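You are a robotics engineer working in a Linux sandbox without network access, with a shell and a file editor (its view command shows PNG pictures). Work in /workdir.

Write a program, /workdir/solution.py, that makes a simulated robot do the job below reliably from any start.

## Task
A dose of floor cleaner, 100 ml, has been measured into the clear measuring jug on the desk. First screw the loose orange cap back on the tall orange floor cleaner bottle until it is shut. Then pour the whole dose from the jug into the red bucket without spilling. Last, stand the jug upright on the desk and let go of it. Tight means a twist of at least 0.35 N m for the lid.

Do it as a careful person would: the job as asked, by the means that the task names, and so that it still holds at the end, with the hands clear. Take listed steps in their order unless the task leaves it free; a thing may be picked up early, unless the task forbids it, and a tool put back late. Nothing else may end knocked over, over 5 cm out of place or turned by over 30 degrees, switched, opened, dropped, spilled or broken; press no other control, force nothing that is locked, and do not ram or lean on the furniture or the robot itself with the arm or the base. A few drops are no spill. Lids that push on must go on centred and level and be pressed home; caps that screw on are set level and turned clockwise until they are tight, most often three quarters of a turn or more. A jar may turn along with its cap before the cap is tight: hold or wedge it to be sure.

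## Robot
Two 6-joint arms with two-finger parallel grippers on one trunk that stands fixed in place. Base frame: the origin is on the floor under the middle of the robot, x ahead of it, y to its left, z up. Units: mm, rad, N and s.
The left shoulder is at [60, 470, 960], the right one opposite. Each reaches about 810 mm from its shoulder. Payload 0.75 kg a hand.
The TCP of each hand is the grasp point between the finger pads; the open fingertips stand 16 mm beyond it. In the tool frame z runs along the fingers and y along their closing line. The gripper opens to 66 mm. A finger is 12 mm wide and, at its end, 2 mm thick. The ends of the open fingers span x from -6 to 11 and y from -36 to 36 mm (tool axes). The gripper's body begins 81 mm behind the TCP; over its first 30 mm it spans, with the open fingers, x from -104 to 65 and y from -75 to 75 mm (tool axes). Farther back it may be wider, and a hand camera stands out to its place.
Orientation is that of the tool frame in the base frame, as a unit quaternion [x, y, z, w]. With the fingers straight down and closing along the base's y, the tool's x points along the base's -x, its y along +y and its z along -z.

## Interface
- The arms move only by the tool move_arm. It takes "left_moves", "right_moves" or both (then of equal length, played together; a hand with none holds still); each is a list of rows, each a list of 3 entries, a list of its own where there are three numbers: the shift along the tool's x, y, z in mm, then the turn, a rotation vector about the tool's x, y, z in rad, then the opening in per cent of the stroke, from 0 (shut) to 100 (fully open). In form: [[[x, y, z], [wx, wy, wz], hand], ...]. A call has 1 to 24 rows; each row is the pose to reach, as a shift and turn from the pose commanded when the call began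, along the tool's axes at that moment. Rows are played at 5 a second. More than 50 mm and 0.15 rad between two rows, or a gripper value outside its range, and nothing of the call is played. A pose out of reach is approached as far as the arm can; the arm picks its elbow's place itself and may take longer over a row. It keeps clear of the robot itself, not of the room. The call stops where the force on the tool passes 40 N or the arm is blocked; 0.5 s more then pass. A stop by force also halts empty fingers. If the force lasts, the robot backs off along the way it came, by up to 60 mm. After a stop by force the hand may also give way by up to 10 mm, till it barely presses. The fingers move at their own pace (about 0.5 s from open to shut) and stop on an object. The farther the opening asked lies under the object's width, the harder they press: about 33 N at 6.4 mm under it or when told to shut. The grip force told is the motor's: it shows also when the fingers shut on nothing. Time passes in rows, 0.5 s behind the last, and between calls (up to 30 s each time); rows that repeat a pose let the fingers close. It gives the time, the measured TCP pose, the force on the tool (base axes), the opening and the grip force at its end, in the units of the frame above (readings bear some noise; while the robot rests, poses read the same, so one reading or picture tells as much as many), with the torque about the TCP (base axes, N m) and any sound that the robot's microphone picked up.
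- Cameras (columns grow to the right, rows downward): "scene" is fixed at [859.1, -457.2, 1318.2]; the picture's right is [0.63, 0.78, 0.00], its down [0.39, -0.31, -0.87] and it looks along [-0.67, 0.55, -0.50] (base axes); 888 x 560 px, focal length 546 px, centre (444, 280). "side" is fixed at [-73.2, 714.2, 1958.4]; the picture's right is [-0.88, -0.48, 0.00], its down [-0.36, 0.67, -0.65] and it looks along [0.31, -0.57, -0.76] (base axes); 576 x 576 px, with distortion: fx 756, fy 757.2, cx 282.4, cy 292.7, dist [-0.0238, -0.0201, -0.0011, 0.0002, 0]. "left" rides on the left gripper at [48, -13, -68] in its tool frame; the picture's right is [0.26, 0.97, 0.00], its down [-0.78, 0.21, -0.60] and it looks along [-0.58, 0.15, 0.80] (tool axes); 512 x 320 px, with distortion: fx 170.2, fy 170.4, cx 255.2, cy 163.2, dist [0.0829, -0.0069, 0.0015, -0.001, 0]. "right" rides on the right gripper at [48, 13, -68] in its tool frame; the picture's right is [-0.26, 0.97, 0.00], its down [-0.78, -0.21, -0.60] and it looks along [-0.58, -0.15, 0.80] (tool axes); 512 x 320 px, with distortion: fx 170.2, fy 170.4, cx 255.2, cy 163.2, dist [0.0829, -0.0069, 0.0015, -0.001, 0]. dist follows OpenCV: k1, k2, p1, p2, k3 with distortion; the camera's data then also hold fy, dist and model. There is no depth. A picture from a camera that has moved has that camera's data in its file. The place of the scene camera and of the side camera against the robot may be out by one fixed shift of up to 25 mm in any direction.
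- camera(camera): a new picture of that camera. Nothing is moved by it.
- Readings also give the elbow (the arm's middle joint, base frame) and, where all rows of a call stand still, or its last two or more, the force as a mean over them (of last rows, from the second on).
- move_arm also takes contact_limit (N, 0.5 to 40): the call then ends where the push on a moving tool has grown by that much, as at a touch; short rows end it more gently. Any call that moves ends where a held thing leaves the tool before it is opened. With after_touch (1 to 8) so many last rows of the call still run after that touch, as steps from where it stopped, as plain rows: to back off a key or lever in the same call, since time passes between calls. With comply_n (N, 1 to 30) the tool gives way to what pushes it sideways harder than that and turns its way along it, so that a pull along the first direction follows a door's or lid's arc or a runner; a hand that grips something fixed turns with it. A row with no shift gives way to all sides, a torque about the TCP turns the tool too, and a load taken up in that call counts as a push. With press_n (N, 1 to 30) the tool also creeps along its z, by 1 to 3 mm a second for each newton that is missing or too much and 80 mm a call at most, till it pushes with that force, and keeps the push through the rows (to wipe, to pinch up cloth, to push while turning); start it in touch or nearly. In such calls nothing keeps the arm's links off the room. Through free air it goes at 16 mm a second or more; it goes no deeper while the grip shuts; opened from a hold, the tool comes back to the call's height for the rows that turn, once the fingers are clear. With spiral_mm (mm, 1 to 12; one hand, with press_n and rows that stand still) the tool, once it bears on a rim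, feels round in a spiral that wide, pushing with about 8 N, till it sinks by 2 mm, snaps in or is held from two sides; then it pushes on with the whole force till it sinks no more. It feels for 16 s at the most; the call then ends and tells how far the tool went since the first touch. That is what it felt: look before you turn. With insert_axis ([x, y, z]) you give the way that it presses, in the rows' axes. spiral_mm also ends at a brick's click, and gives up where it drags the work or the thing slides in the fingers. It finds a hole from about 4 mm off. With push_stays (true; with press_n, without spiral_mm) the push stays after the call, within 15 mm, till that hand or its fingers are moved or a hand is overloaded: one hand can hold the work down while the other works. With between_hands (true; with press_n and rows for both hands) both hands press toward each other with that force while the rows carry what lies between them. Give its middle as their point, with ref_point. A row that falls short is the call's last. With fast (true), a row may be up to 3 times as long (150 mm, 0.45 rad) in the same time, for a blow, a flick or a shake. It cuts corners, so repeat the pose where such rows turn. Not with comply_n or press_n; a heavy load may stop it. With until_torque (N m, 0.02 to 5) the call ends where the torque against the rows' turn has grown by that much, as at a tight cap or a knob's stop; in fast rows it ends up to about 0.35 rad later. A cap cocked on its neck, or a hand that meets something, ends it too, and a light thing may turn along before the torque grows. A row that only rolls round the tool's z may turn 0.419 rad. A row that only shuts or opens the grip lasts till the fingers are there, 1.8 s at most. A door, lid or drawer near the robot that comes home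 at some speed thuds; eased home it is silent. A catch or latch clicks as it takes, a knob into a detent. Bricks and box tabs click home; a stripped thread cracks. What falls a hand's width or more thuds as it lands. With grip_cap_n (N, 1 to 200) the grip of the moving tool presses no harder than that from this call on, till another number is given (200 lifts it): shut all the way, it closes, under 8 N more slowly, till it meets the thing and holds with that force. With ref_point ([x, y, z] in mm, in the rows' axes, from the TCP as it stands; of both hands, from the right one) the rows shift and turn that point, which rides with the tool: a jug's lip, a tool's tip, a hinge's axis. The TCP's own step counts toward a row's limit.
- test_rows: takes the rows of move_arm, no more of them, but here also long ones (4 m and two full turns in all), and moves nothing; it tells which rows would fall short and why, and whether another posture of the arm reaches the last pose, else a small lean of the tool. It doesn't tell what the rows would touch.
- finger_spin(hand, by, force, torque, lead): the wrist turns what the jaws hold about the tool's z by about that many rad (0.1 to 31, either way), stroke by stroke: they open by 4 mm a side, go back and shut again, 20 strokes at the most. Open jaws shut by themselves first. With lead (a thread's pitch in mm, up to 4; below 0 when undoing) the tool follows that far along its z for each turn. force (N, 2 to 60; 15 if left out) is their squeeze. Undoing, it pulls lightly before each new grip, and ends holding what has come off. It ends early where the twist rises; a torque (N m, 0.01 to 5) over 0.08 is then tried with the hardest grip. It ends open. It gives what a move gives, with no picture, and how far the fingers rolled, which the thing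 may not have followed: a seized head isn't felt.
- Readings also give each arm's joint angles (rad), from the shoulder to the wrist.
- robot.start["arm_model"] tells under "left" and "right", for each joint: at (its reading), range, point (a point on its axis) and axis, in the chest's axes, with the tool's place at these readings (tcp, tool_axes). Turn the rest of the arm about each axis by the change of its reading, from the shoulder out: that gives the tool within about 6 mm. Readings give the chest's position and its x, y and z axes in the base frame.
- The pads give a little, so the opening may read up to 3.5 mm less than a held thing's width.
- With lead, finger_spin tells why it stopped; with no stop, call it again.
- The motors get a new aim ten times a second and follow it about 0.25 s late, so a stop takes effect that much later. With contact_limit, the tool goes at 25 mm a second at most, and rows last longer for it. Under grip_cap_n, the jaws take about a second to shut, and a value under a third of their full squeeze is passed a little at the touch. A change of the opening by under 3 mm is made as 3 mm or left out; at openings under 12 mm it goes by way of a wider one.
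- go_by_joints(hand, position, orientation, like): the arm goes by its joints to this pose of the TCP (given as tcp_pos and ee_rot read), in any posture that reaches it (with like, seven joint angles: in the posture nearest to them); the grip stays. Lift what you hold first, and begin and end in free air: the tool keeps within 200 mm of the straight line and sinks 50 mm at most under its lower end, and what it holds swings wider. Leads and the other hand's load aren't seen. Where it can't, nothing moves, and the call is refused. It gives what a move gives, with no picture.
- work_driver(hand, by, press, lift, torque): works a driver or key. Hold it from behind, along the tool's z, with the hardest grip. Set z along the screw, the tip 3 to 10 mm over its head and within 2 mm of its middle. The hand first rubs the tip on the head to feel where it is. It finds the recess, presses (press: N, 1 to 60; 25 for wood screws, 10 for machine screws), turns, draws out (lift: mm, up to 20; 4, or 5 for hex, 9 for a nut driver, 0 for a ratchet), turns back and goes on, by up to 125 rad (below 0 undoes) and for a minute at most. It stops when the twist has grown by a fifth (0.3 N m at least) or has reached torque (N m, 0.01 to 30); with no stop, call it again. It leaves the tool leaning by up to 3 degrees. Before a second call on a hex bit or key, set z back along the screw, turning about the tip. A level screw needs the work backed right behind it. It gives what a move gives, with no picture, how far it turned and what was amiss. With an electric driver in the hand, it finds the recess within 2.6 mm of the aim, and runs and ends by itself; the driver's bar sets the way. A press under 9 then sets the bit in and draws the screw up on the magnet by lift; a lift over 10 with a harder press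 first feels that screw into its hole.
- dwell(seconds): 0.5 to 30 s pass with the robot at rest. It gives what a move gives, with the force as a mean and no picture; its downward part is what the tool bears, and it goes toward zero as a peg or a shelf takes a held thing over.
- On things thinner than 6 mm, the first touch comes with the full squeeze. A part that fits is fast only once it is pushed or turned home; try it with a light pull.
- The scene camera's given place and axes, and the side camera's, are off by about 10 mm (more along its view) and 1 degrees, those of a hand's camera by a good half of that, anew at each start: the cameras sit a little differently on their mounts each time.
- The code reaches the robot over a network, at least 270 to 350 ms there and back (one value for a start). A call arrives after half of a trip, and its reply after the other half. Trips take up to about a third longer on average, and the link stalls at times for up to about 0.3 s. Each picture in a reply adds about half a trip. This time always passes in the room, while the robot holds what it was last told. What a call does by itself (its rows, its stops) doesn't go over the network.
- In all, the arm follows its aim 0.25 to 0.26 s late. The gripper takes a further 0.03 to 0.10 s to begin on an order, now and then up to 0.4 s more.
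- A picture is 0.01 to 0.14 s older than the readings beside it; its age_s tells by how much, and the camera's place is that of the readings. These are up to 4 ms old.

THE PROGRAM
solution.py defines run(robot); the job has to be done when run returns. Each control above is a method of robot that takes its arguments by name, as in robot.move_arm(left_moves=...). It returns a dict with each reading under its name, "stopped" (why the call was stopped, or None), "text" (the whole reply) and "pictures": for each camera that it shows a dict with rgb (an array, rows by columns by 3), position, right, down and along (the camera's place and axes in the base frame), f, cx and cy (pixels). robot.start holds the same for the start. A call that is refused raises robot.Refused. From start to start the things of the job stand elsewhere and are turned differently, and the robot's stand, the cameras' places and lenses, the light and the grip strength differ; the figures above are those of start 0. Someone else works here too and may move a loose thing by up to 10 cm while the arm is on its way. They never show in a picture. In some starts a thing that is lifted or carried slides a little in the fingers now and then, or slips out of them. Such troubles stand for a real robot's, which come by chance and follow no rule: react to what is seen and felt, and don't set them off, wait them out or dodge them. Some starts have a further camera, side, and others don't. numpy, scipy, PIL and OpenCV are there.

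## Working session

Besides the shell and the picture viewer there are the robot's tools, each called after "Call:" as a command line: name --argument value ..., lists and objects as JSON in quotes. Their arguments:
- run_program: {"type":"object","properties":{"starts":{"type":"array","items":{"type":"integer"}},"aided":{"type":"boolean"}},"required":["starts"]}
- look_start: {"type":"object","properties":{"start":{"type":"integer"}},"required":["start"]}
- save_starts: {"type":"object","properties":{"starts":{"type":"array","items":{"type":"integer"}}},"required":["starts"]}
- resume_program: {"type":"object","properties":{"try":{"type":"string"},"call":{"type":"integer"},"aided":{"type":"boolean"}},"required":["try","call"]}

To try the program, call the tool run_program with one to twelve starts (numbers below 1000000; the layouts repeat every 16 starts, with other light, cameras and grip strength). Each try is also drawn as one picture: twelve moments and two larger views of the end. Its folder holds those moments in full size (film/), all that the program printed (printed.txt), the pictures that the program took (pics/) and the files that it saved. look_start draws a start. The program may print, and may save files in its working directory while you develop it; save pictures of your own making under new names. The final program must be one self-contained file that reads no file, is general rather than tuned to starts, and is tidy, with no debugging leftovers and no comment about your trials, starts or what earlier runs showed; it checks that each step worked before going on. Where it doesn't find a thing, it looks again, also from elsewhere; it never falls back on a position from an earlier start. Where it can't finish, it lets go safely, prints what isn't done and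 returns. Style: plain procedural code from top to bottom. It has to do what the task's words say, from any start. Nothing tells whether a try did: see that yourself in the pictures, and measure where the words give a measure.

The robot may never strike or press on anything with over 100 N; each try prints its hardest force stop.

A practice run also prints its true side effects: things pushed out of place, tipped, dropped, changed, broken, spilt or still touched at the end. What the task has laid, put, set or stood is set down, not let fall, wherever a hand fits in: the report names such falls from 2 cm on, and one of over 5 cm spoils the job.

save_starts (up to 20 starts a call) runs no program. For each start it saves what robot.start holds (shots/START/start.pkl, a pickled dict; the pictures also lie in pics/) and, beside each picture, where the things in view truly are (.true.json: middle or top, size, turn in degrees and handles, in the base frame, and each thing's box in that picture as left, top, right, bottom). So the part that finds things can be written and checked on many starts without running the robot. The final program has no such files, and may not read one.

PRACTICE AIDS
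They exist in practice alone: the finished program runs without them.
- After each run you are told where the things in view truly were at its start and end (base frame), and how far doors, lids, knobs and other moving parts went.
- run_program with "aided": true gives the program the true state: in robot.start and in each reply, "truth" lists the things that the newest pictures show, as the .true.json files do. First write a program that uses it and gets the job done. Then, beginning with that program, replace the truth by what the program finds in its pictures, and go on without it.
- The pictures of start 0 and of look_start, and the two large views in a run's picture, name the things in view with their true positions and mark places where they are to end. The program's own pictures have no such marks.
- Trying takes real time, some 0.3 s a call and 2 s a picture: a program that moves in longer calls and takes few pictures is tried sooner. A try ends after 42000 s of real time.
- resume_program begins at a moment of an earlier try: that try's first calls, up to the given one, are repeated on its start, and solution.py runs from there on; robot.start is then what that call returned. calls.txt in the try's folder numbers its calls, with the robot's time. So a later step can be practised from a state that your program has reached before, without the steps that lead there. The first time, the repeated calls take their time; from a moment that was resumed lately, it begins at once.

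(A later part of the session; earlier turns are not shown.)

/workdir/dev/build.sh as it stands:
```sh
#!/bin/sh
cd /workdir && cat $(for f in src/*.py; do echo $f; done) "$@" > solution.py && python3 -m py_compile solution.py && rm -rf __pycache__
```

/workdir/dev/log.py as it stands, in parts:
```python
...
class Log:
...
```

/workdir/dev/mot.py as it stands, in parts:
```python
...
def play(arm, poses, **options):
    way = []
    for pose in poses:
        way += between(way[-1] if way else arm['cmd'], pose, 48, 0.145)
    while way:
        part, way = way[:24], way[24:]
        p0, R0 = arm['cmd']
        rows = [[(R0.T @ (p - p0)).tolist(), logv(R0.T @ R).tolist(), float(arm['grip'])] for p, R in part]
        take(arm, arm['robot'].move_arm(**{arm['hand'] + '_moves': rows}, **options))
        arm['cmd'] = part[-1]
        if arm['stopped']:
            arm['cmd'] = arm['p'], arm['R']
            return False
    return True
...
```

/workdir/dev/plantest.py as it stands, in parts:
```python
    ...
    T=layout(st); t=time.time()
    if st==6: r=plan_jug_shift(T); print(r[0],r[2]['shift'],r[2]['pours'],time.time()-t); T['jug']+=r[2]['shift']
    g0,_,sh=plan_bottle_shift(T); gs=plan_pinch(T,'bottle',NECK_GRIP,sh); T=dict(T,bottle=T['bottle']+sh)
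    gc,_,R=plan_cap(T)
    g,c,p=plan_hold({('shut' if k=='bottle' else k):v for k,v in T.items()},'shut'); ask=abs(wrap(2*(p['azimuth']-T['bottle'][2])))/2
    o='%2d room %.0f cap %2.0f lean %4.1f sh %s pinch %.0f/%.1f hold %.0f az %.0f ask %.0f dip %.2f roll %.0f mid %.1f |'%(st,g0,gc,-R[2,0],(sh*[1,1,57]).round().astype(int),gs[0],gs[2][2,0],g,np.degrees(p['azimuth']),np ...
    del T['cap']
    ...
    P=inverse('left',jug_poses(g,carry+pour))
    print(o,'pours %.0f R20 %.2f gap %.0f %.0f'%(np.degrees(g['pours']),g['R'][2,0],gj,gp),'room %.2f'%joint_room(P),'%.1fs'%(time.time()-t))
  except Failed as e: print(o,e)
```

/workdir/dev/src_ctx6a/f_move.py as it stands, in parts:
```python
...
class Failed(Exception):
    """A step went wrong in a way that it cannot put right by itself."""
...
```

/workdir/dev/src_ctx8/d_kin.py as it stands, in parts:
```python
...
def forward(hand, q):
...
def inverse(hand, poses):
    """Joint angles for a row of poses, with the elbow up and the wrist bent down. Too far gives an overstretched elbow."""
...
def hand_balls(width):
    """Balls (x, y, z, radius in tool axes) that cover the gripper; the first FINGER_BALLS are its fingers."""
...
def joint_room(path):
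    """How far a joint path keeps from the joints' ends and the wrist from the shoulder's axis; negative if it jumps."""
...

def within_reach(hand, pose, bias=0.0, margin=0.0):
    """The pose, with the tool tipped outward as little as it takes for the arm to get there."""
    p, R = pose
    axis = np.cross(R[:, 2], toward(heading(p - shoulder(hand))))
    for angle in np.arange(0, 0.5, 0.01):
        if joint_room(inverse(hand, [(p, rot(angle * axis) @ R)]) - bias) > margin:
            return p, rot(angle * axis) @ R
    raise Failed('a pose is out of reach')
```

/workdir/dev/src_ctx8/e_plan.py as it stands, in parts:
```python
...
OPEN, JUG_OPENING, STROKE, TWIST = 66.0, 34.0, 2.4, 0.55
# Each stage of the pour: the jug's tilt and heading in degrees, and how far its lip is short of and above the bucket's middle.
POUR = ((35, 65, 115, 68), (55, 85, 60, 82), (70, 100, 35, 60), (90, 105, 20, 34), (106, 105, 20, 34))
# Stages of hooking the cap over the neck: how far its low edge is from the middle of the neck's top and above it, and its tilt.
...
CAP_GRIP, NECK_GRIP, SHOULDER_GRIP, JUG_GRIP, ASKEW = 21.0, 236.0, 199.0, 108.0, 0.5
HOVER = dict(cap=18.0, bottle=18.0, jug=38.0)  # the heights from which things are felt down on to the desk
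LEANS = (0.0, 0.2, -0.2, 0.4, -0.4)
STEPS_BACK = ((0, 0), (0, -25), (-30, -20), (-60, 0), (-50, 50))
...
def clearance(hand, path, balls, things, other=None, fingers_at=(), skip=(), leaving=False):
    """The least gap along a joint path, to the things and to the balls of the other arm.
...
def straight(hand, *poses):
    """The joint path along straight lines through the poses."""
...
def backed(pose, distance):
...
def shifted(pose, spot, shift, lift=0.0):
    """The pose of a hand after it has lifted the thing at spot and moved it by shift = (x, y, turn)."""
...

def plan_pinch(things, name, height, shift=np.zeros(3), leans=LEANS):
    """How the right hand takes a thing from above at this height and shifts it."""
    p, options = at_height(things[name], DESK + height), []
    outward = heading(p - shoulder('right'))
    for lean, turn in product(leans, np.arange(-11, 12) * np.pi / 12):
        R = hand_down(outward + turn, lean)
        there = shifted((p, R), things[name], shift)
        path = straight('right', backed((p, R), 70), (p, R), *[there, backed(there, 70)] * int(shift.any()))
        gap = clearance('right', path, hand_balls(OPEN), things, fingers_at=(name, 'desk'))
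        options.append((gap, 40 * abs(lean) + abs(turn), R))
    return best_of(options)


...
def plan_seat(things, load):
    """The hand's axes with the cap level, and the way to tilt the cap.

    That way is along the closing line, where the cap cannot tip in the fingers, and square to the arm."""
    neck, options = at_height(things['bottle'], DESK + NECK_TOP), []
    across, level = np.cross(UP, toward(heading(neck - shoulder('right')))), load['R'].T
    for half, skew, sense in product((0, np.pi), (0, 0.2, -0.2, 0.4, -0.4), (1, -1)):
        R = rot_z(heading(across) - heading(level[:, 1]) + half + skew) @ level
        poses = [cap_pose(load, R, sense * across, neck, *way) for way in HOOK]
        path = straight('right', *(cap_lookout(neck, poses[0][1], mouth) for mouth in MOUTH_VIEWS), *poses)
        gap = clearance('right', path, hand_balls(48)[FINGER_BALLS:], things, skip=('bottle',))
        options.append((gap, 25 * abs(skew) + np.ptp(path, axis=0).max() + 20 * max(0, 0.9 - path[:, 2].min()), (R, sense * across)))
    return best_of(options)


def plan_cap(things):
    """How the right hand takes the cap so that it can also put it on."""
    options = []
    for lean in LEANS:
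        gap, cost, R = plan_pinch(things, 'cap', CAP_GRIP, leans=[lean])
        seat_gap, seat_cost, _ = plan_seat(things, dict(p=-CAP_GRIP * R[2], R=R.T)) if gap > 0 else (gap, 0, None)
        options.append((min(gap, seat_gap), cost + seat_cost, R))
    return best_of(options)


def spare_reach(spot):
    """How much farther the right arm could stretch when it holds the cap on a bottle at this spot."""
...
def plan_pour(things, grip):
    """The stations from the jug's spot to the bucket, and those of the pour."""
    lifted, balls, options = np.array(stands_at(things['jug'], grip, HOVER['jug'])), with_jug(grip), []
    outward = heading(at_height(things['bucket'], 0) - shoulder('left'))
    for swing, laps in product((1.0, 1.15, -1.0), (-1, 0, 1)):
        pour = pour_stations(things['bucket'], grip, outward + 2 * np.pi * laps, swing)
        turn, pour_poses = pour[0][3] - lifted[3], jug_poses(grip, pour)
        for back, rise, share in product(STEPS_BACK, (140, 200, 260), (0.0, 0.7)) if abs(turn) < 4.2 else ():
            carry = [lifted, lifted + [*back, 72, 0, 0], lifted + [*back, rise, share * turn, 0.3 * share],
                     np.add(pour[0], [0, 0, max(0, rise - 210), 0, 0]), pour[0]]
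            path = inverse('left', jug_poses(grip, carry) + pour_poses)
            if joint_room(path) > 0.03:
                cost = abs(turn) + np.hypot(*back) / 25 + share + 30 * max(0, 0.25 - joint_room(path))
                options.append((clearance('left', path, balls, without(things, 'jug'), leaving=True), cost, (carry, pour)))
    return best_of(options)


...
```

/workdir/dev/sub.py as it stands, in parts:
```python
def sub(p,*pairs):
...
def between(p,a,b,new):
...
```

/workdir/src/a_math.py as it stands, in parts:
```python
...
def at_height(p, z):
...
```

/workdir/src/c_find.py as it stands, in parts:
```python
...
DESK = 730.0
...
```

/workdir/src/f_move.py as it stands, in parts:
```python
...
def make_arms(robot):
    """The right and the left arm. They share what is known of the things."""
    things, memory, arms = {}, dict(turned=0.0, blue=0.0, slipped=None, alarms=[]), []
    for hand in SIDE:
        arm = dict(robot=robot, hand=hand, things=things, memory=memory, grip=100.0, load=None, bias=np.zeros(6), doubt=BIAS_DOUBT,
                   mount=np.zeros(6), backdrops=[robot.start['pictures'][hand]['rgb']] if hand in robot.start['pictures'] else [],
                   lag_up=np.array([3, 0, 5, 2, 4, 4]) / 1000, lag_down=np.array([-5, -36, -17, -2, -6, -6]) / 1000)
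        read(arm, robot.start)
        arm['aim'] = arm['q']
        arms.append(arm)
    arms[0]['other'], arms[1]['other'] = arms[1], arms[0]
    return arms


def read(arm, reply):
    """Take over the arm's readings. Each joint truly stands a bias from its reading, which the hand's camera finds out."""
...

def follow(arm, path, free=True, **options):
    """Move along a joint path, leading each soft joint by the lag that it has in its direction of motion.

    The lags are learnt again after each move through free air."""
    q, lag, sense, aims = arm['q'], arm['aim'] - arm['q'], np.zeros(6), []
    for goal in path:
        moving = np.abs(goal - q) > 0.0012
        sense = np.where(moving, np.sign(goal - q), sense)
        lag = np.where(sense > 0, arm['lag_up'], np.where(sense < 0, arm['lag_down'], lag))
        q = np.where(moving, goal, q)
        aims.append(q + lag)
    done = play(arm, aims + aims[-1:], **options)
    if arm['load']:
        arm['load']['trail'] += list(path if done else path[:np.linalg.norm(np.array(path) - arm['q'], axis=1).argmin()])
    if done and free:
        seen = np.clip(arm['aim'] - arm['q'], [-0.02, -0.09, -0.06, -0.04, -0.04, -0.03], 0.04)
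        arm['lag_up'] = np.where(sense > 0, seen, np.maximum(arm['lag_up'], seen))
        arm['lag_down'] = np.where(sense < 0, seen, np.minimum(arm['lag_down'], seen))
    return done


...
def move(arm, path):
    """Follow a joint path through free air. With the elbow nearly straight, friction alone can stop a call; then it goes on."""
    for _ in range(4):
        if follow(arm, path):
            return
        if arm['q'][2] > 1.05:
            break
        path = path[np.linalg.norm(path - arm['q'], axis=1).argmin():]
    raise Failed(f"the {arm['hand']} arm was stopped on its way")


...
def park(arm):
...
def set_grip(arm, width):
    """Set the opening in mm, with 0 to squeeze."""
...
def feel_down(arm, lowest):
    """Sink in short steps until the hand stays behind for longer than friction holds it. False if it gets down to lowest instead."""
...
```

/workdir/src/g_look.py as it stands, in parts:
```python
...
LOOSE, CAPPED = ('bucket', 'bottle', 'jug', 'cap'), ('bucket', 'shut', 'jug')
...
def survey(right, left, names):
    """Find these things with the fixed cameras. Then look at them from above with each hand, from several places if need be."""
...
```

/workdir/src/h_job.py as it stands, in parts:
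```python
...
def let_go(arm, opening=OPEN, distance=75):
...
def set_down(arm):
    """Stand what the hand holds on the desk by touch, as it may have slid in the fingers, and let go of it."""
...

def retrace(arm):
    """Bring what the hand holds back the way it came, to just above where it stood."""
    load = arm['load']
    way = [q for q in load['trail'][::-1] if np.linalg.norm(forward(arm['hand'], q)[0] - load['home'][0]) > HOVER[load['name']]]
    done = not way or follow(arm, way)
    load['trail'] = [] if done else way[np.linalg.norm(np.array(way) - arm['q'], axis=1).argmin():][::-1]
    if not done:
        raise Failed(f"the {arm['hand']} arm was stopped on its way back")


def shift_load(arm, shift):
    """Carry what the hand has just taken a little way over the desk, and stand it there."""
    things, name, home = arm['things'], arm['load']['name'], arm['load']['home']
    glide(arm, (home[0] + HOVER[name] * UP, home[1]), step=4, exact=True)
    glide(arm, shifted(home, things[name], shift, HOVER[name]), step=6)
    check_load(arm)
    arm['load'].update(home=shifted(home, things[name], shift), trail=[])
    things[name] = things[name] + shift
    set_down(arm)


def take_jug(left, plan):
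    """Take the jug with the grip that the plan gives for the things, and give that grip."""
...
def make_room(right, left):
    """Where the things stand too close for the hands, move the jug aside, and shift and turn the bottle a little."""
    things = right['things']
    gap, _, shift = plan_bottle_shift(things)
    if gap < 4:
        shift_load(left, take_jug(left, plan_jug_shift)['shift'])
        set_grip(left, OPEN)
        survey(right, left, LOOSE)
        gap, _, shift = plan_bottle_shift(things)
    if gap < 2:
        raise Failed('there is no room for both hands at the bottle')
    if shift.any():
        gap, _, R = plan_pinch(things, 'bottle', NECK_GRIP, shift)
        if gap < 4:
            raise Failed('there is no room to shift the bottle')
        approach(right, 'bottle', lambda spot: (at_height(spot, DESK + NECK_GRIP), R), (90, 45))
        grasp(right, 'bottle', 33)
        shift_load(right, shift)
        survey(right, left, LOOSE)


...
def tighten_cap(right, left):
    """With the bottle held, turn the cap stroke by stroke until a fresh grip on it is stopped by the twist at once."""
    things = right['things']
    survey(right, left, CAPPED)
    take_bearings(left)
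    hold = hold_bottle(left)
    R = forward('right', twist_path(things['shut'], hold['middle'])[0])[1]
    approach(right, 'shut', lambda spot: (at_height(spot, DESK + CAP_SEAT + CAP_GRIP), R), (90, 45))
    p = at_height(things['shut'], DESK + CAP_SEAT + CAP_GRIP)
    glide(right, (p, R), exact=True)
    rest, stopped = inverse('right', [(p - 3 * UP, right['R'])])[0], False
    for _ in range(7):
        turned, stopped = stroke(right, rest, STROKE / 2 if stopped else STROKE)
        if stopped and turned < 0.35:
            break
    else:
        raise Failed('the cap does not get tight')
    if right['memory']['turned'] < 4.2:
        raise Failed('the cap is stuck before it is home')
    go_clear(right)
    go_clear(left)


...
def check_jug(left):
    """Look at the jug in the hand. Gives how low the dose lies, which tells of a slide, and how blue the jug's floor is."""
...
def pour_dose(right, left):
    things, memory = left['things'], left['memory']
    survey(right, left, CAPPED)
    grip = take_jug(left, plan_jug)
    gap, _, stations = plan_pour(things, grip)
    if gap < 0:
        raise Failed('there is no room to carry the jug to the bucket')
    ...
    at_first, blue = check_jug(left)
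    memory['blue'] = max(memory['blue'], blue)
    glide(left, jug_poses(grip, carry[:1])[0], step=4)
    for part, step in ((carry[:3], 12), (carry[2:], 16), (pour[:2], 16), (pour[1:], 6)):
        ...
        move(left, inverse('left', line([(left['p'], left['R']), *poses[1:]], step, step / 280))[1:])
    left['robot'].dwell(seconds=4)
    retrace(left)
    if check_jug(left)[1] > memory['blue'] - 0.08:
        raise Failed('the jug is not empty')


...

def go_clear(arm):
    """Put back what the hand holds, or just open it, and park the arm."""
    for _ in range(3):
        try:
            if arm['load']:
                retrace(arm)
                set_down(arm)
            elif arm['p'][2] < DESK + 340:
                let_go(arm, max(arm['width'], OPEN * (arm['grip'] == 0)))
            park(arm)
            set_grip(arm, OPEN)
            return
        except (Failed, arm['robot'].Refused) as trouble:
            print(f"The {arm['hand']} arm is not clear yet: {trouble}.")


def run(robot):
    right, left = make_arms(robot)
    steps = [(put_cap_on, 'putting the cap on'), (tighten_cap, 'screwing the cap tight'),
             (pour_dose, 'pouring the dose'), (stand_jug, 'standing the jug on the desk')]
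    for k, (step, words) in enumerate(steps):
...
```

View /workdir/dev/v.png

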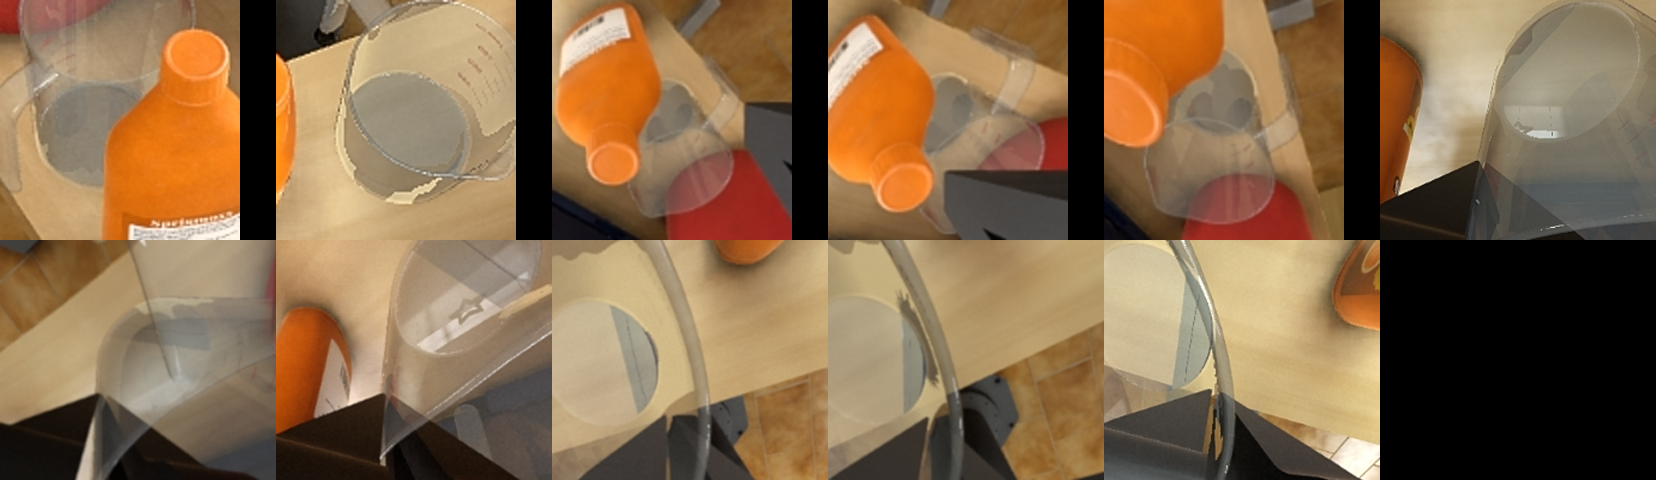

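```bash
cd /workdir; cat > /tmp/e.py <<'EOF'
exec(open('/workdir/dev/sub.py').read())
sub('src/d_kin.py','def within_reach(','''def stretch(path):
    """How far the elbow straightens into the range where its friction reads as a large force."""
    return max(0.0, 1.2 - path[:, 2].min())


def within_reach(''')
sub('src/e_plan.py','(106, 105, 20, 34))','(120, 105, 20, 34))',
"def plan_pinch(things, name, height, shift=np.zeros(3), leans=LEANS):","def plan_pinch(things, name, height, leans, shift=np.zeros(3)):",
"""        path = straight('right', backed((p, R), 70), (p, R), *[there, backed(there, 70)] * int(shift.any()))
        gap = clearance('right', path, hand_balls(OPEN), things, fingers_at=(name, 'desk'))
        options.append((gap, 40 * abs(lean) + abs(turn), R))""",
"""        hover = [shifted((p, R), things[name], share * shift, HOVER[name]) for share in (0, 0.5, 1)]
        path = straight('right', backed((p, R), 70), (p, R), *[*hover, there, backed(there, 70)] * int(shift.any()))
        gap = clearance('right', path, hand_balls(OPEN), things, fingers_at=(name, 'desk'))
        options.append((gap, 40 * abs(lean) + abs(turn) + 80 * stretch(path), R))""",
"CAP_GRIP, leans=[lean])","CAP_GRIP, [lean])",
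"20 * max(0, 0.9 - path[:, 2].min())","12 * stretch(path)",
"30 * max(0, 0.25 - joint_room(path))","30 * max(0, 0.25 - joint_room(path)) + 8 * stretch(path)",
"LEANS = (0.0, 0.2, -0.2, 0.4, -0.4)","LEANS, BOTTLE_LEANS = (0.0, 0.2, -0.2, 0.4, -0.4), np.linspace(-0.6, 0.6, 13)")
sub('src/h_job.py',"NECK_GRIP, shift)","NECK_GRIP, BOTTLE_LEANS, shift)",
"""    things, memory = left['things'], left['memory']
    survey(right, left, CAPPED)
    grip = take_jug(left, plan_jug)
    gap, _, stations = plan_pour(things, grip)""","""    survey(right, left, CAPPED)
    grip = take_jug(left, plan_jug)
    gap, _, stations = plan_pour(left['things'], grip)""",
"    memory['blue'] = max(memory['blue'], blue)\n","",
"""    left['robot'].dwell(seconds=4)
    retrace(left)
    if check_jug(left)[1] > memory['blue'] - 0.08:
        raise Failed('the jug is not empty')
""","""    way = []
    for seconds in (6, 20):
        move(left, way[::-1])
        left['robot'].dwell(seconds=seconds)
        way = retrace(left)
        if check_jug(left)[1] < blue - 0.08:
            return
    raise Failed('the jug is not empty')
""")
between('src/h_job.py','def retrace(','def shift_load','''def retrace(arm):
    """Bring what the hand holds back the way it came, to just above where it stood, and give that way."""
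    load = arm['load']
    way = [q for q in load['trail'][::-1] if np.linalg.norm(forward(arm['hand'], q)[0] - load['home'][0]) > HOVER[load['name']]]
    try:
        move(arm, way)
    finally:
        load['trail'] = way[nearest(way, arm) + 1:][::-1]
    return way


''')
between('src/h_job.py','def go_clear(','def run(','''def go_clear(arm):
    """Put back what the hand holds, or just open it, and park the arm. What cannot be brought back is set down where it is."""
    for attempt in range(4):
        try:
            if arm['load'] and attempt < 2:
                retrace(arm)
                set_down(arm)
            elif arm['load']:
                feel_down(arm, arm['load']['home'][0][2] - 12)
                let_go(arm, arm['load']['opening'])
            elif arm['p'][2] < DESK + 340:
                let_go(arm, max(arm['width'], OPEN * (arm['grip'] == 0)))
            park(arm)
            set_grip(arm, OPEN)
            return
        except (Failed, arm['robot'].Refused) as trouble:
            print(f"The {arm['hand']} arm is not clear yet: {trouble}.")


''')
sub('src/f_move.py',' blue=0.0,','',
"path[:np.linalg.norm(np.array(path) - arm['q'], axis=1).argmin()]","path[:nearest(path, arm)]",
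"path = path[np.linalg.norm(path - arm['q'], axis=1).argmin():]","path = path[nearest(path, arm):]",
"def follow(",'''def nearest(path, arm):
    """How far along a joint path the arm has got."""
    return min(range(len(path)), key=lambda k: np.linalg.norm(path[k] - arm['q']), default=0)


def follow(''',
"""With the elbow nearly straight, friction alone can stop a call; then it goes on.\"\"\"
    for _ in range(4):
        if follow(arm, path):
            return
        if arm['q'][2] > 1.05:""","""With the elbow nearly straight, friction alone can stop a call; then it goes on.\"\"\"
    for _ in range(6):
        if not len(path) or follow(arm, path):
            return
        if not stretch(arm['q'][None]):""")
sub('dev/plantest.py',"NECK_GRIP,sh)","NECK_GRIP,BOTTLE_LEANS,sh); pp=(at_height(T['bottle'],DESK+NECK_GRIP),gs[2]); qq=inverse('right',[shifted(pp,T['bottle'],k*sh,18) for k in (0,1)])[:,2].min()",
"pinch %.0f/%.1f hold","pinch %.0f/%.1f q%.2f spare %.0f hold","gs[2][2,0],g,","gs[2][2,0],qq,spare_reach(T['bottle']),g,","'room %.2f'%joint_room(P)","'room %.2f q%.2f'%(joint_room(P),P[:,2].min())",
"r[2]['pours'],","r[2]['pours'],")
EOF
python3 /tmp/e.py; python3 dev/plantest.py
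```

```text
 0 room 17 cap 31 lean  0.0 sh [ 0  0 31] pinch 30/-0.2 q1.36 spare 69 hold 16 az -20 ask 0 dip 0.00 roll 3 mid 0.0 | pours 46 R20 -0.20 gap 20 29 room 0.40 q0.91 1.3s
 1 room 11 cap 24 lean -0.2 sh [0 0 0] pinch 30/-0.2 q1.38 spare 67 hold 16 az -20 ask 2 dip 0.07 roll 0 mid 0.0 | pours -46 R20 0.20 gap 11 15 room 0.08 q0.87 1.2s
 2 room 10 cap 18 lean -0.4 sh [ -3 -45 -10] pinch 30/-0.5 q1.20 spare 12 hold 26 az -10 ask 0 dip 0.07 roll 3 mid 0.0 | pours -112 R20 -0.20 gap 19 28 room 0.40 q0.89 7.4s
 3 room 16 cap 35 lean  0.2 sh [0 0 0] pinch 30/-0.2 q1.28 spare 49 hold 23 az -30 ask 13 dip 0.07 roll 3 mid 0.0 | pours 68 R20 -0.20 gap 16 23 room 0.28 q0.78 1.6s
 4 room 16 cap 22 lean -0.4 sh [-21 -21  12] pinch 30/-0.5 q1.28 spare 18 hold 25 az -40 ask 0 dip 0.07 roll 3 mid 0.0 | pours 46 R20 -0.00 gap 26 26 room 0.17 q0.67 4.3s
 5 room 12 cap 29 lean  0.2 sh [0 0 0] pinch 30/-0.2 q1.30 spare 54 hold 25 az -30 ask 4 dip 0.07 roll 3 mid 0.0 | pours -112 R20 -0.35 gap 12 12 room 0.29 q0.79 1.4s
8.588902919491886 [ 0. 80.  0.] -0.8028514559173916 0.67417311668396
 6 room 16 cap 26 lean  0.0 sh [-21 -21  27] pinch 30/-0.2 q1.38 spare 95 hold 16 az -20 ask 0 dip 0.07 roll 0 mid 0.0 | pours -46 R20 0.20 gap 22 22 room 0.06 q0.75 12.6s
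 7 room 13 cap 35 lean  0.2 sh [0 0 0] pinch 30/-0.3 q1.18 spare 15 hold 20 az -20 ask 9 dip 0.00 roll 3 mid 0.0 | pours -112 R20 -0.20 gap 18 24 room 0.51 q1.12 2.0s
 8 room 21 cap 35 lean  0.4 sh [  0   0 -89] pinch 30/-0.4 q1.21 spare 23 hold 26 az -20 ask 0 dip 0.07 roll 3 mid 0.0 | pours 46 R20 -0.00 gap 27 30 room 0.34 q1.13 1.6s
 9 room 17 cap 21 lean  0.0 sh [38 23 82] pinch 30/-0.0 q1.49 spare 123 hold 16 az -30 ask 0 dip 0.07 roll 0 mid 0.0 | pours 68 R20 -0.35 gap 17 20 room 0.13 q0.63 17.1s
10 room 20 cap 33 lean  0.2 sh [ 0  0 81] pinch 30/-0.3 q1.24 spare 41 hold 26 az -20 ask 0 dip 0.07 roll 3 mid 0.0 | pours 46 R20 -0.20 gap 20 26 room 0.21 q0.71 1.8s
11 room 21 cap 28 lean  0.4 sh [-30   0  73] pinch 18/-0.3 q1.27 spare 57 hold 21 az -10 ask 0 dip 0.14 roll 3 mid 0.0 | pours -132 R20 0.20 gap 21 21 room 0.06 q0.55 12.8s
12 room 18 cap 33 lean  0.2 sh [-30   0  77] pinch 20/-0.5 q1.23 spare 20 hold 16 az -40 ask 0 dip 0.07 roll 0 mid 0.0 | pours 46 R20 -0.20 gap 20 23 room 0.11 q0.61 3.4s
13 room 16 cap 17 lean  0.0 sh [  0   0 -69] pinch 30/-0.0 q1.51 spare 126 hold 18 az -30 ask 0 dip 0.14 roll 3 mid 0.0 | pours 68 R20 -0.35 gap 16 16 room 0.23 q0.73 1.8s
14 room 16 cap 31 lean  0.2 sh [-11 -11  21] pinch 30/-0.4 q1.24 spare 18 hold 26 az -20 ask 0 dip 0.07 roll 3 mid 0.0 | pours 90 R20 -0.00 gap 27 35 room 0.20 q0.70 4.8s
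15 room 20 cap 22 lean  0.4 sh [ 15   0 -86] pinch 28/-0.1 q1.27 spare 73 hold 26 az -30 ask 0 dip 0.07 roll 3 mid 0.0 | pours 46 R20 -0.20 gap 20 26 room 0.21 q0.71 6.0s
```

```bash
cd /workdir; dev/build.sh dev/log.py dev/wrap.py
```

```text
(no output)
```

Call:
run_program --starts '[18,17,22,28,41,29,26,36]' --aided true

```text
start 18: the program ran to its end; ended at 492 s after 257 calls; force stops 0; side effects: none; picture: runs/038_start18/film.png
truly, at the start (base frame, mm): cleaner bottle middle [465.0, -48.0, 854.0], turned 180.0 degrees; measuring jug middle [429.0, 66.0, 802.0], turned 4.0 degrees; bucket middle [450.0, 290.0, 862.0], turned -90.0 degrees; office desk top [450.0, 130.0, 730.0], turned -90.0 degrees; bucket handle middle [326.0, 290.0, 968.0], turned to 93.0 degrees (shut 93.0, open -93.0); keyboard mail key middle [478.0, -476.0, 746.0], slid to -0.0 (shut 0.0, open 2.0)
truly, at the end (base frame, mm): cleaner bottle middle [466.0, -98.0, 854.0], turned 165.0 degrees; measuring jug middle [444.0, 61.0, 802.0], turned -11.0 degrees; bucket middle [450.0, 290.0, 862.0], turned -90.0 degrees; bucket handle middle [326.0, 290.0, 968.0], turned to 93.0 degrees (shut 93.0, open -93.0)
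truly, parts that move: bucket handle turns from 93 (shut) to -93 (open) degrees: 93 at the start, 93 to 93 on the way, 93 at the end; keyboard mail key slides from 0 (shut) to 2 (open) mm: -0 at the start, -0 to -0 on the way, -0 at the end; printer scan key slides from 0 (shut) to 2 (open) mm: -0 at the start, -0 to -0 on the way, -0 at the end; printer copy key slides from 0 (shut) to 2 (open) mm: -0 at the start, -0 to -0 on the way, -0 at the end; keyboard space key slides from 0 (shut) to 2 (open) mm: -0 at the start, -0 to -0 on the way, -0 at the end; keyboard z key slides from 0 (shut) to 2 (open) mm: -0 at the start, -0 to -0 on the way, -0 at the end; printer power key slides from 0 (shut) to 2 (open) mm: -0 at the start, -0 to -0 on the way, -0 at the end; ink hatch turns from 0 (shut) to 95 (open) degrees: -0 at the start, -0 to -0 on the way, -0 at the end
 bottle#23 w32.6; f12; cap#64 w37.7; f19 u15 s3 z985 t27; f10 u2 s2 z973 t2; hook True #106
 2.39 2.36 0.20! jug#203 w3.7; -8/0.54 -5/0.57 1/0.59 -1/0.62 2/0.41 10/0.21 f21;The cap is tight, the dose is in the bucket and the jug stands on the desk.

start 17: the program ran to its end; ended at 686 s after 313 calls; force stops 0; side effects: none; picture: runs/038_start17/film.png
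truly, at the start (base frame, mm): cleaner bottle middle [357.0, -79.0, 854.0], turned 162.0 degrees; measuring jug middle [345.0, 40.0, 802.0], turned 180.0 degrees; bucket middle [414.0, 252.0, 862.0], turned -179.0 degrees; office desk top [400.0, 80.0, 730.0], turned -90.0 degrees; bucket handle middle [411.0, 376.0, 968.0], turned to 93.0 degrees (shut 93.0, open -93.0); keyboard print key middle [431.0, -474.0, 746.0], slid to -0.0 (shut 0.0, open 2.0); keyboard mail key middle [428.0, -526.0, 746.0], slid to -0.0 (shut 0.0, open 2.0); keyboard save key middle [435.0, -422.0, 746.0], slid to -0.0 (shut 0.0, open 2.0); keyboard m key middle [457.0, -477.0, 746.0], slid to -0.0 (shut 0.0, open 2.0); keyboard n key middle [458.0, -458.0, 746.0], slid to -0.0 (shut 0.0, open 2.0); keyboard back key middle [455.0, -506.0, 746.0], slid to -0.0 (shut 0.0, open 2.0); keyboard b key middle [460.0, -439.0, 746.0], slid to -0.0 (shut 0.0, open 2.0); keyboard enter key middle [453.0, -534.0, 746.0], slid to -0.0 (shut 0.0, open 2.0); keyboard v key middle [461.0, -420.0, 746.0], slid to -0.0 (shut 0.0, open 2.0); keyboard space key middle [438.0, -370.0, 746.0], slid to -0.0 (shut 0.0, open 2.0); keyboard c key middle [462.0, -401.0, 746.0], slid to -0.0 (shut 0.0, open 2.0)
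truly, at the end (base frame, mm): cleaner bottle middle [356.0, -78.0, 854.0], turned 158.0 degrees; measuring jug middle [368.0, 47.0, 802.0], turned -156.0 degrees; bucket middle [414.0, 252.0, 862.0], turned -179.0 degrees; office desk top [400.0, 80.0, 730.0], turned -90.0 degrees; bucket handle middle [411.0, 376.0, 968.0], turned to 93.0 degrees (shut 93.0, open -93.0); lid middle [356.0, -78.0, 970.0], turned -72.0 degrees
truly, parts that move: bucket handle turns from 93 (shut) to -93 (open) degrees: 93 at the start, 93 to 93 on the way, 93 at the end; keyboard print key slides from 0 (shut) to 2 (open) mm: -0 at the start, -0 to -0 on the way, -0 at the end; keyboard mail key slides from 0 (shut) to 2 (open) mm: -0 at the start, -0 to -0 on the way, -0 at the end; keyboard save key slides from 0 (shut) to 2 (open) mm: -0 at the start, -0 to -0 on the way, -0 at the end; keyboard m key slides from 0 (shut) to 2 (open) mm: -0 at the start, -0 to -0 on the way, -0 at the end; keyboard n key slides from 0 (shut) to 2 (open) mm: -0 at the start, -0 to -0 on the way, -0 at the end; keyboard back key slides from 0 (shut) to 2 (open) mm: -0 at the start, -0 to -0 on the way, -0 at the end; keyboard b key slides from 0 (shut) to 2 (open) mm: -0 at the start, -0 to -0 on the way, -0 at the end
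 cap#22 w38.1; f12 u18 s-1 z985 t26; f9 u0 s0 z973 t0; hook True #71
 2.39 2.27! 0.05! jug#164 w4.5; 2/0.52 2/0.54 6/0.54 3/0.73 7/0.64 0/0.49 -2/0.50Trouble in pouring the dose: the jug is not empty.
 f25;Trouble in pouring the dose: the jug cannot be found.
Trouble in pouring the dose: the jug cannot be found.
Trouble in pouring the dose: the jug cannot be found.
Trouble in pouring the dose: the jug cannot be found.
Not done: pouring the dose; standing the jug on the desk

start 22: the program ran to its end; ended at 597 s after 317 calls; force stops 0; side effects: none; picture: runs/038_start22/film.png
truly, at the start (base frame, mm): cleaner bottle middle [424.0, -141.0, 854.0], turned -47.0 degrees; measuring jug middle [302.0, -101.0, 802.0], turned -180.0 degrees; bucket middle [372.0, 221.0, 862.0], turned 180.0 degrees; office desk top [350.0, 30.0, 730.0], turned -90.0 degrees; bucket handle middle [373.0, 345.0, 968.0], turned to 93.0 degrees (shut 93.0, open -93.0); printer scan key middle [557.0, -112.0, 922.0], slid to -0.0 (shut 0.0, open 2.0); printer copy key middle [557.0, -76.0, 922.0], slid to -0.0 (shut 0.0, open 2.0); printer power key middle [557.0, -40.0, 922.0], slid to -0.0 (shut 0.0, open 2.0)
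truly, at the end (base frame, mm): cleaner bottle middle [413.0, -174.0, 854.0], turned -26.0 degrees; measuring jug middle [312.0, -25.0, 802.0], turned 177.0 degrees; bucket middle [372.0, 221.0, 862.0], turned 180.0 degrees; office desk top [350.0, 30.0, 730.0], turned -90.0 degrees; bucket handle middle [373.0, 345.0, 968.0], turned to 93.0 degrees (shut 93.0, open -93.0); lid middle [413.0, -174.0, 970.0], turned 79.0 degrees; keyboard save key middle [385.0, -472.0, 746.0], slid to -0.0 (shut 0.0, open 2.0); keyboard space key middle [388.0, -420.0, 746.0], slid to -0.0 (shut 0.0, open 2.0); keyboard print key middle [381.0, -524.0, 746.0], slid to -0.0 (shut 0.0, open 2.0)
truly, parts that move: bucket handle turns from 93 (shut) to -93 (open) degrees: 93 at the start, 93 to 93 on the way, 93 at the end; printer scan key slides from 0 (shut) to 2 (open) mm: -0 at the start, -0 to -0 on the way, -0 at the end; printer copy key slides from 0 (shut) to 2 (open) mm: -0 at the start, -0 to -0 on the way, -0 at the end; printer power key slides from 0 (shut) to 2 (open) mm: -0 at the start, -0 to -0 on the way, -0 at the end; keyboard space key slides from 0 (shut) to 2 (open) mm: -0 at the start, -0 to -0 on the way, -0 at the end; keyboard z key slides from 0 (shut) to 2 (open) mm: -0 at the start, -0 to -0 on the way, -0 at the end; ink hatch turns from 0 (shut) to 95 (open) degrees: -0 at the start, -0 to -0 on the way, -0 at the end; keyboard save key slides from 0 (shut) to 2 (open) mm: -0 at the start, -0 to -0 on the way, -0 at the end
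 jug#25 w3.8; f12; bottle#85 w34.5; f12; cap#121 w37.7; f13 u15 s0 z986 t26; f8 u0 s0 z972 t0; hook True #165
 2.39 2.27! 0.07! jug#258 w4.6; -4/0.46 -1/0.46 2/0.47 3/0.70 12/0.60 1/0.13 f13;The cap is tight, the dose is in the bucket and the jug stands on the desk.

start 28: the program ran to its end; ended at 496 s after 277 calls; force stops 1, the hardest at 40 N; side effects: none; picture: runs/038_start28/film.png
truly, at the start (base frame, mm): cleaner bottle middle [539.0, -165.0, 854.0], turned 63.0 degrees; measuring jug middle [395.0, 40.0, 802.0], turned 180.0 degrees; bucket middle [450.0, 240.0, 862.0], turned -90.0 degrees; office desk top [450.0, 80.0, 730.0], turned -90.0 degrees; bucket handle middle [326.0, 240.0, 968.0], turned to 93.0 degrees (shut 93.0, open -93.0)
truly, at the end (base frame, mm): cleaner bottle middle [503.0, -153.0, 854.0], turned 139.0 degrees; measuring jug middle [405.0, 40.0, 802.0], turned 174.0 degrees; bucket middle [450.0, 240.0, 862.0], turned -90.0 degrees; office desk top [450.0, 80.0, 730.0], turned -90.0 degrees; bucket handle middle [326.0, 240.0, 968.0], turned to 93.0 degrees (shut 93.0, open -93.0); lid middle [503.0, -153.0, 970.0], turned -35.0 degrees
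truly, parts that move: bucket handle turns from 93 (shut) to -93 (open) degrees: 93 at the start, 93 to 93 on the way, 93 at the end; printer scan key slides from 0 (shut) to 2 (open) mm: -0 at the start, -0 to -0 on the way, -0 at the end; printer copy key slides from 0 (shut) to 2 (open) mm: -0 at the start, -0 to -0 on the way, -0 at the end; printer power key slides from 0 (shut) to 2 (open) mm: -0 at the start, -0 to -0 on the way, -0 at the end; keyboard space key slides from 0 (shut) to 2 (open) mm: -0 at the start, -0 to -0 on the way, -0 at the end; keyboard z key slides from 0 (shut) to 2 (open) mm: -0 at the start, -0 to -0 on the way, -0 at the end; ink hatch turns from 0 (shut) to 95 (open) degrees: -0 at the start, -0 to -0 on the way, -0 at the end; keyboard a key slides from 0 (shut) to 2 (open) mm: -0 at the start, -0 to -0 on the way, -0 at the end
 bottle#21 w34.6; f13; cap#63 w38.4; f12 u19 s-0 z985 t26; f11 u1 s0 z973 t1; hook True #109
 2.39 !164 the force on the tool ; 1.47 1.02! 0.07! jug#214 w3.4; -3/0.62 -3/0.63 -3/0.63 -1/0.63 1/0.47 11/0.33 f12;The cap is tight, the dose is in the bucket and the jug stands on the desk.

start 41: the program ran to its end; ended at 490 s after 253 calls; force stops 0; side effects: none; picture: runs/038_start41/film.png
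truly, at the start (base frame, mm): cleaner bottle middle [351.0, -219.0, 854.0], turned 68.0 degrees; measuring jug middle [302.0, -31.0, 802.0], turned 173.0 degrees; bucket middle [350.0, 190.0, 862.0], turned -90.0 degrees; office desk top [350.0, 30.0, 730.0], turned -90.0 degrees; bucket handle middle [226.0, 190.0, 968.0], turned to 93.0 degrees (shut 93.0, open -93.0); printer scan key middle [557.0, -112.0, 922.0], slid to -0.0 (shut 0.0, open 2.0); printer copy key middle [557.0, -76.0, 922.0], slid to -0.0 (shut 0.0, open 2.0); printer power key middle [557.0, -40.0, 922.0], slid to -0.0 (shut 0.0, open 2.0)
truly, at the end (base frame, mm): cleaner bottle middle [346.0, -184.0, 854.0], turned 141.0 degrees; measuring jug middle [319.0, -42.0, 802.0], turned 164.0 degrees; bucket middle [350.0, 190.0, 862.0], turned -90.0 degrees; office desk top [350.0, 30.0, 730.0], turned -90.0 degrees; bucket handle middle [226.0, 190.0, 968.0], turned to 93.0 degrees (shut 93.0, open -93.0); lid middle [346.0, -184.0, 969.0], turned -99.0 degrees
truly, parts that move: bucket handle turns from 93 (shut) to -93 (open) degrees: 93 at the start, 93 to 93 on the way, 93 at the end; printer scan key slides from 0 (shut) to 2 (open) mm: -0 at the start, -0 to -0 on the way, -0 at the end; printer copy key slides from 0 (shut) to 2 (open) mm: -0 at the start, -0 to -0 on the way, -0 at the end; printer power key slides from 0 (shut) to 2 (open) mm: -0 at the start, -0 to -0 on the way, -0 at the end; keyboard space key slides from 0 (shut) to 2 (open) mm: -0 at the start, -0 to -0 on the way, -0 at the end; keyboard z key slides from 0 (shut) to 2 (open) mm: -0 at the start, -0 to -0 on the way, -0 at the end; keyboard a key slides from 0 (shut) to 2 (open) mm: -0 at the start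, -0 to -0 on the way, -0 at the end; keyboard x key slides from 0 (shut) to 2 (open) mm: -0 at the start, -0 to -0 on the way, -0 at the end
 bottle#22 w34.8; f12; cap#61 w38.2; f12 u20 s1 z985 t26; f9 u1 s-4 z973 t1; hook True #111
 2.39 2.39 1.03! 0.12! jug#209 w3.9; -1/0.63 -1/0.66 1/0.75 5/0.66 7/0.51 17/0.40 f43;The cap is tight, the dose is in the bucket and the jug stands on the desk.

start 29: the program ran to its end; ended at 523 s after 286 calls; force stops 0; side effects: none; picture: runs/038_start29/film.png
truly, at the start (base frame, mm): cleaner bottle middle [386.0, -197.0, 854.0], turned -141.0 degrees; measuring jug middle [295.0, -10.0, 802.0], turned 180.0 degrees; bucket middle [340.0, 200.0, 862.0], turned 5.0 degrees; office desk top [350.0, 30.0, 730.0], turned -90.0 degrees; bucket handle middle [350.0, 76.0, 968.0], turned to 93.0 degrees (shut 93.0, open -93.0); printer scan key middle [557.0, -112.0, 922.0], slid to -0.0 (shut 0.0, open 2.0); printer copy key middle [557.0, -76.0, 922.0], slid to -0.0 (shut 0.0, open 2.0); printer power key middle [557.0, -40.0, 922.0], slid to -0.0 (shut 0.0, open 2.0)
truly, at the end (base frame, mm): cleaner bottle middle [388.0, -194.0, 854.0], turned 145.0 degrees; measuring jug middle [307.0, -18.0, 802.0], turned 169.0 degrees; bucket middle [377.0, 163.0, 862.0], turned 0.0 degrees; office desk top [350.0, 30.0, 730.0], turned -90.0 degrees; lid middle [388.0, -194.0, 970.0], turned 65.0 degrees
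truly, parts that move: bucket handle turns from 93 (shut) to -93 (open) degrees: 93 at the start, 93 to 93 on the way, 93 at the end; printer scan key slides from 0 (shut) to 2 (open) mm: -0 at the start, -0 to -0 on the way, -0 at the end; printer copy key slides from 0 (shut) to 2 (open) mm: -0 at the start, -0 to -0 on the way, -0 at the end; printer power key slides from 0 (shut) to 2 (open) mm: -0 at the start, -0 to -0 on the way, -0 at the end; keyboard space key slides from 0 (shut) to 2 (open) mm: -0 at the start, -0 to -0 on the way, -0 at the end; keyboard z key slides from 0 (shut) to 2 (open) mm: -0 at the start, -0 to -0 on the way, -0 at the end; keyboard x key slides from 0 (shut) to 2 (open) mm: -0 at the start, -0 to -0 on the way, -0 at the end; ink hatch turns from 0 (shut) to 95 (open) degrees: -0 at the start, -0 to -0 on the way, -0 at the end
 bottle#23 w33.1; f11; cap#66 w38.5; f9 u19 s2 z985 t26; f10 u1 s1 z973 t1; hook True #113
 2.39 2.37 0.32!Trouble in pouring the dose: the bucket has been moved.
 jug#227 w4.8; -4/0.61 -7/0.57 -8/0.58 -4/0.65 -1/0.45 5/0.33 f13;The cap is tight, the dose is in the bucket and the jug stands on the desk.

start 26: the program ran to its end; ended at 504 s after 275 calls; force stops 0; side effects: none; picture: runs/038_start26/film.png
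truly, at the start (base frame, mm): cleaner bottle middle [446.0, -123.0, 854.0], turned -101.0 degrees; measuring jug middle [345.0, 40.0, 802.0], turned 180.0 degrees; bucket middle [400.0, 240.0, 862.0], turned -90.0 degrees; office desk top [400.0, 80.0, 730.0], turned -90.0 degrees; bucket handle middle [276.0, 240.0, 968.0], turned to 93.0 degrees (shut 93.0, open -93.0); keyboard print key middle [431.0, -474.0, 746.0], slid to -0.0 (shut 0.0, open 2.0); keyboard mail key middle [428.0, -526.0, 746.0], slid to -0.0 (shut 0.0, open 2.0); keyboard save key middle [435.0, -422.0, 746.0], slid to -0.0 (shut 0.0, open 2.0); keyboard m key middle [457.0, -477.0, 746.0], slid to -0.0 (shut 0.0, open 2.0); keyboard n key middle [458.0, -458.0, 746.0], slid to -0.0 (shut 0.0, open 2.0); keyboard back key middle [455.0, -506.0, 746.0], slid to -0.0 (shut 0.0, open 2.0); keyboard b key middle [460.0, -439.0, 746.0], slid to -0.0 (shut 0.0, open 2.0); keyboard enter key middle [453.0, -534.0, 746.0], slid to -0.0 (shut 0.0, open 2.0); keyboard v key middle [461.0, -420.0, 746.0], slid to -0.0 (shut 0.0, open 2.0); keyboard space key middle [438.0, -370.0, 746.0], slid to -0.0 (shut 0.0, open 2.0); keyboard c key middle [462.0, -401.0, 746.0], slid to -0.0 (shut 0.0, open 2.0)
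truly, at the end (base frame, mm): cleaner bottle middle [442.0, -116.0, 854.0], turned -22.0 degrees; measuring jug middle [351.0, 43.0, 802.0], turned 180.0 degrees; bucket middle [400.0, 240.0, 862.0], turned -90.0 degrees; office desk top [400.0, 80.0, 730.0], turned -90.0 degrees; bucket handle middle [276.0, 240.0, 968.0], turned to 93.0 degrees (shut 93.0, open -93.0); lid middle [442.0, -116.0, 970.0], turned -54.0 degrees
truly, parts that move: bucket handle turns from 93 (shut) to -93 (open) degrees: 93 at the start, 93 to 93 on the way, 93 at the end; keyboard print key slides from 0 (shut) to 2 (open) mm: -0 at the start, -0 to -0 on the way, -0 at the end; keyboard mail key slides from 0 (shut) to 2 (open) mm: -0 at the start, -0 to -0 on the way, -0 at the end; keyboard save key slides from 0 (shut) to 2 (open) mm: -0 at the start, -0 to -0 on the way, -0 at the end; keyboard m key slides from 0 (shut) to 2 (open) mm: -0 at the start, -0 to -0 on the way, -0 at the end; keyboard n key slides from 0 (shut) to 2 (open) mm: -0 at the start, -0 to -0 on the way, -0 at the end; keyboard back key slides from 0 (shut) to 2 (open) mm: -0 at the start, -0 to -0 on the way, -0 at the end; keyboard b key slides from 0 (shut) to 2 (open) mm: -0 at the start, -0 to -0 on the way, -0 at the end
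 bottle#24 w33.2; f14; cap#67 w38.5; f10 u19 s-3 z985 t26; f11 u2 s-3 z973 t1; hook True #115
 2.39 2.36 0.26! jug#214 w3.7; -7/0.69 -2/0.72 2/0.80 4/0.72 4/0.52 15/0.43 f12;The cap is tight, the dose is in the bucket and the jug stands on the desk.

start 36: the program ran to its end; ended at 501 s after 265 calls; force stops 0; side effects: none; picture: runs/038_start36/film.png
truly, at the start (base frame, mm): cleaner bottle middle [487.0, -86.0, 854.0], turned -52.0 degrees; measuring jug middle [395.0, 90.0, 802.0], turned 180.0 degrees; bucket middle [450.0, 290.0, 862.0], turned -90.0 degrees; office desk top [450.0, 130.0, 730.0], turned -90.0 degrees; bucket handle middle [326.0, 290.0, 968.0], turned to 93.0 degrees (shut 93.0, open -93.0); keyboard mail key middle [478.0, -476.0, 746.0], slid to -0.0 (shut 0.0, open 2.0)
truly, at the end (base frame, mm): cleaner bottle middle [478.0, -117.0, 854.0], turned -43.0 degrees; measuring jug middle [399.0, 88.0, 802.0], turned 170.0 degrees; bucket middle [450.0, 290.0, 862.0], turned -90.0 degrees; office desk top [450.0, 130.0, 730.0], turned -90.0 degrees; bucket handle middle [326.0, 290.0, 968.0], turned to 93.0 degrees (shut 93.0, open -93.0); lid middle [478.0, -117.0, 970.0], turned 55.0 degrees
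truly, parts that move: bucket handle turns from 93 (shut) to -93 (open) degrees: 93 at the start, 93 to 93 on the way, 93 at the end; keyboard mail key slides from 0 (shut) to 2 (open) mm: -0 at the start, -0 to -0 on the way, -0 at the end; printer scan key slides from 0 (shut) to 2 (open) mm: -0 at the start, -0 to -0 on the way, -0 at the end; keyboard space key slides from 0 (shut) to 2 (open) mm: -0 at the start, -0 to -0 on the way, -0 at the end; printer copy key slides from 0 (shut) to 2 (open) mm: -0 at the start, -0 to -0 on the way, -0 at the end; keyboard z key slides from 0 (shut) to 2 (open) mm: -0 at the start, -0 to -0 on the way, -0 at the end; keyboard x key slides from 0 (shut) to 2 (open) mm: -0 at the start, -0 to -0 on the way, -0 at the end; keyboard a key slides from 0 (shut) to 2 (open) mm: -0 at the start, -0 to -0 on the way, -0 at the end
 bottle#19 w33.0; f12; cap#62 w38.2; f15 u19 s-1 z986 t26; f10 u1 s0 z973 t1; hook True #103
 2.39 2.36 0.18! jug#203 w3.5; -7/0.63 -6/0.64 0/0.66 1/0.68 6/0.52 19/0.35 f13;The cap is tight, the dose is in the bucket and the jug stands on the desk.
```

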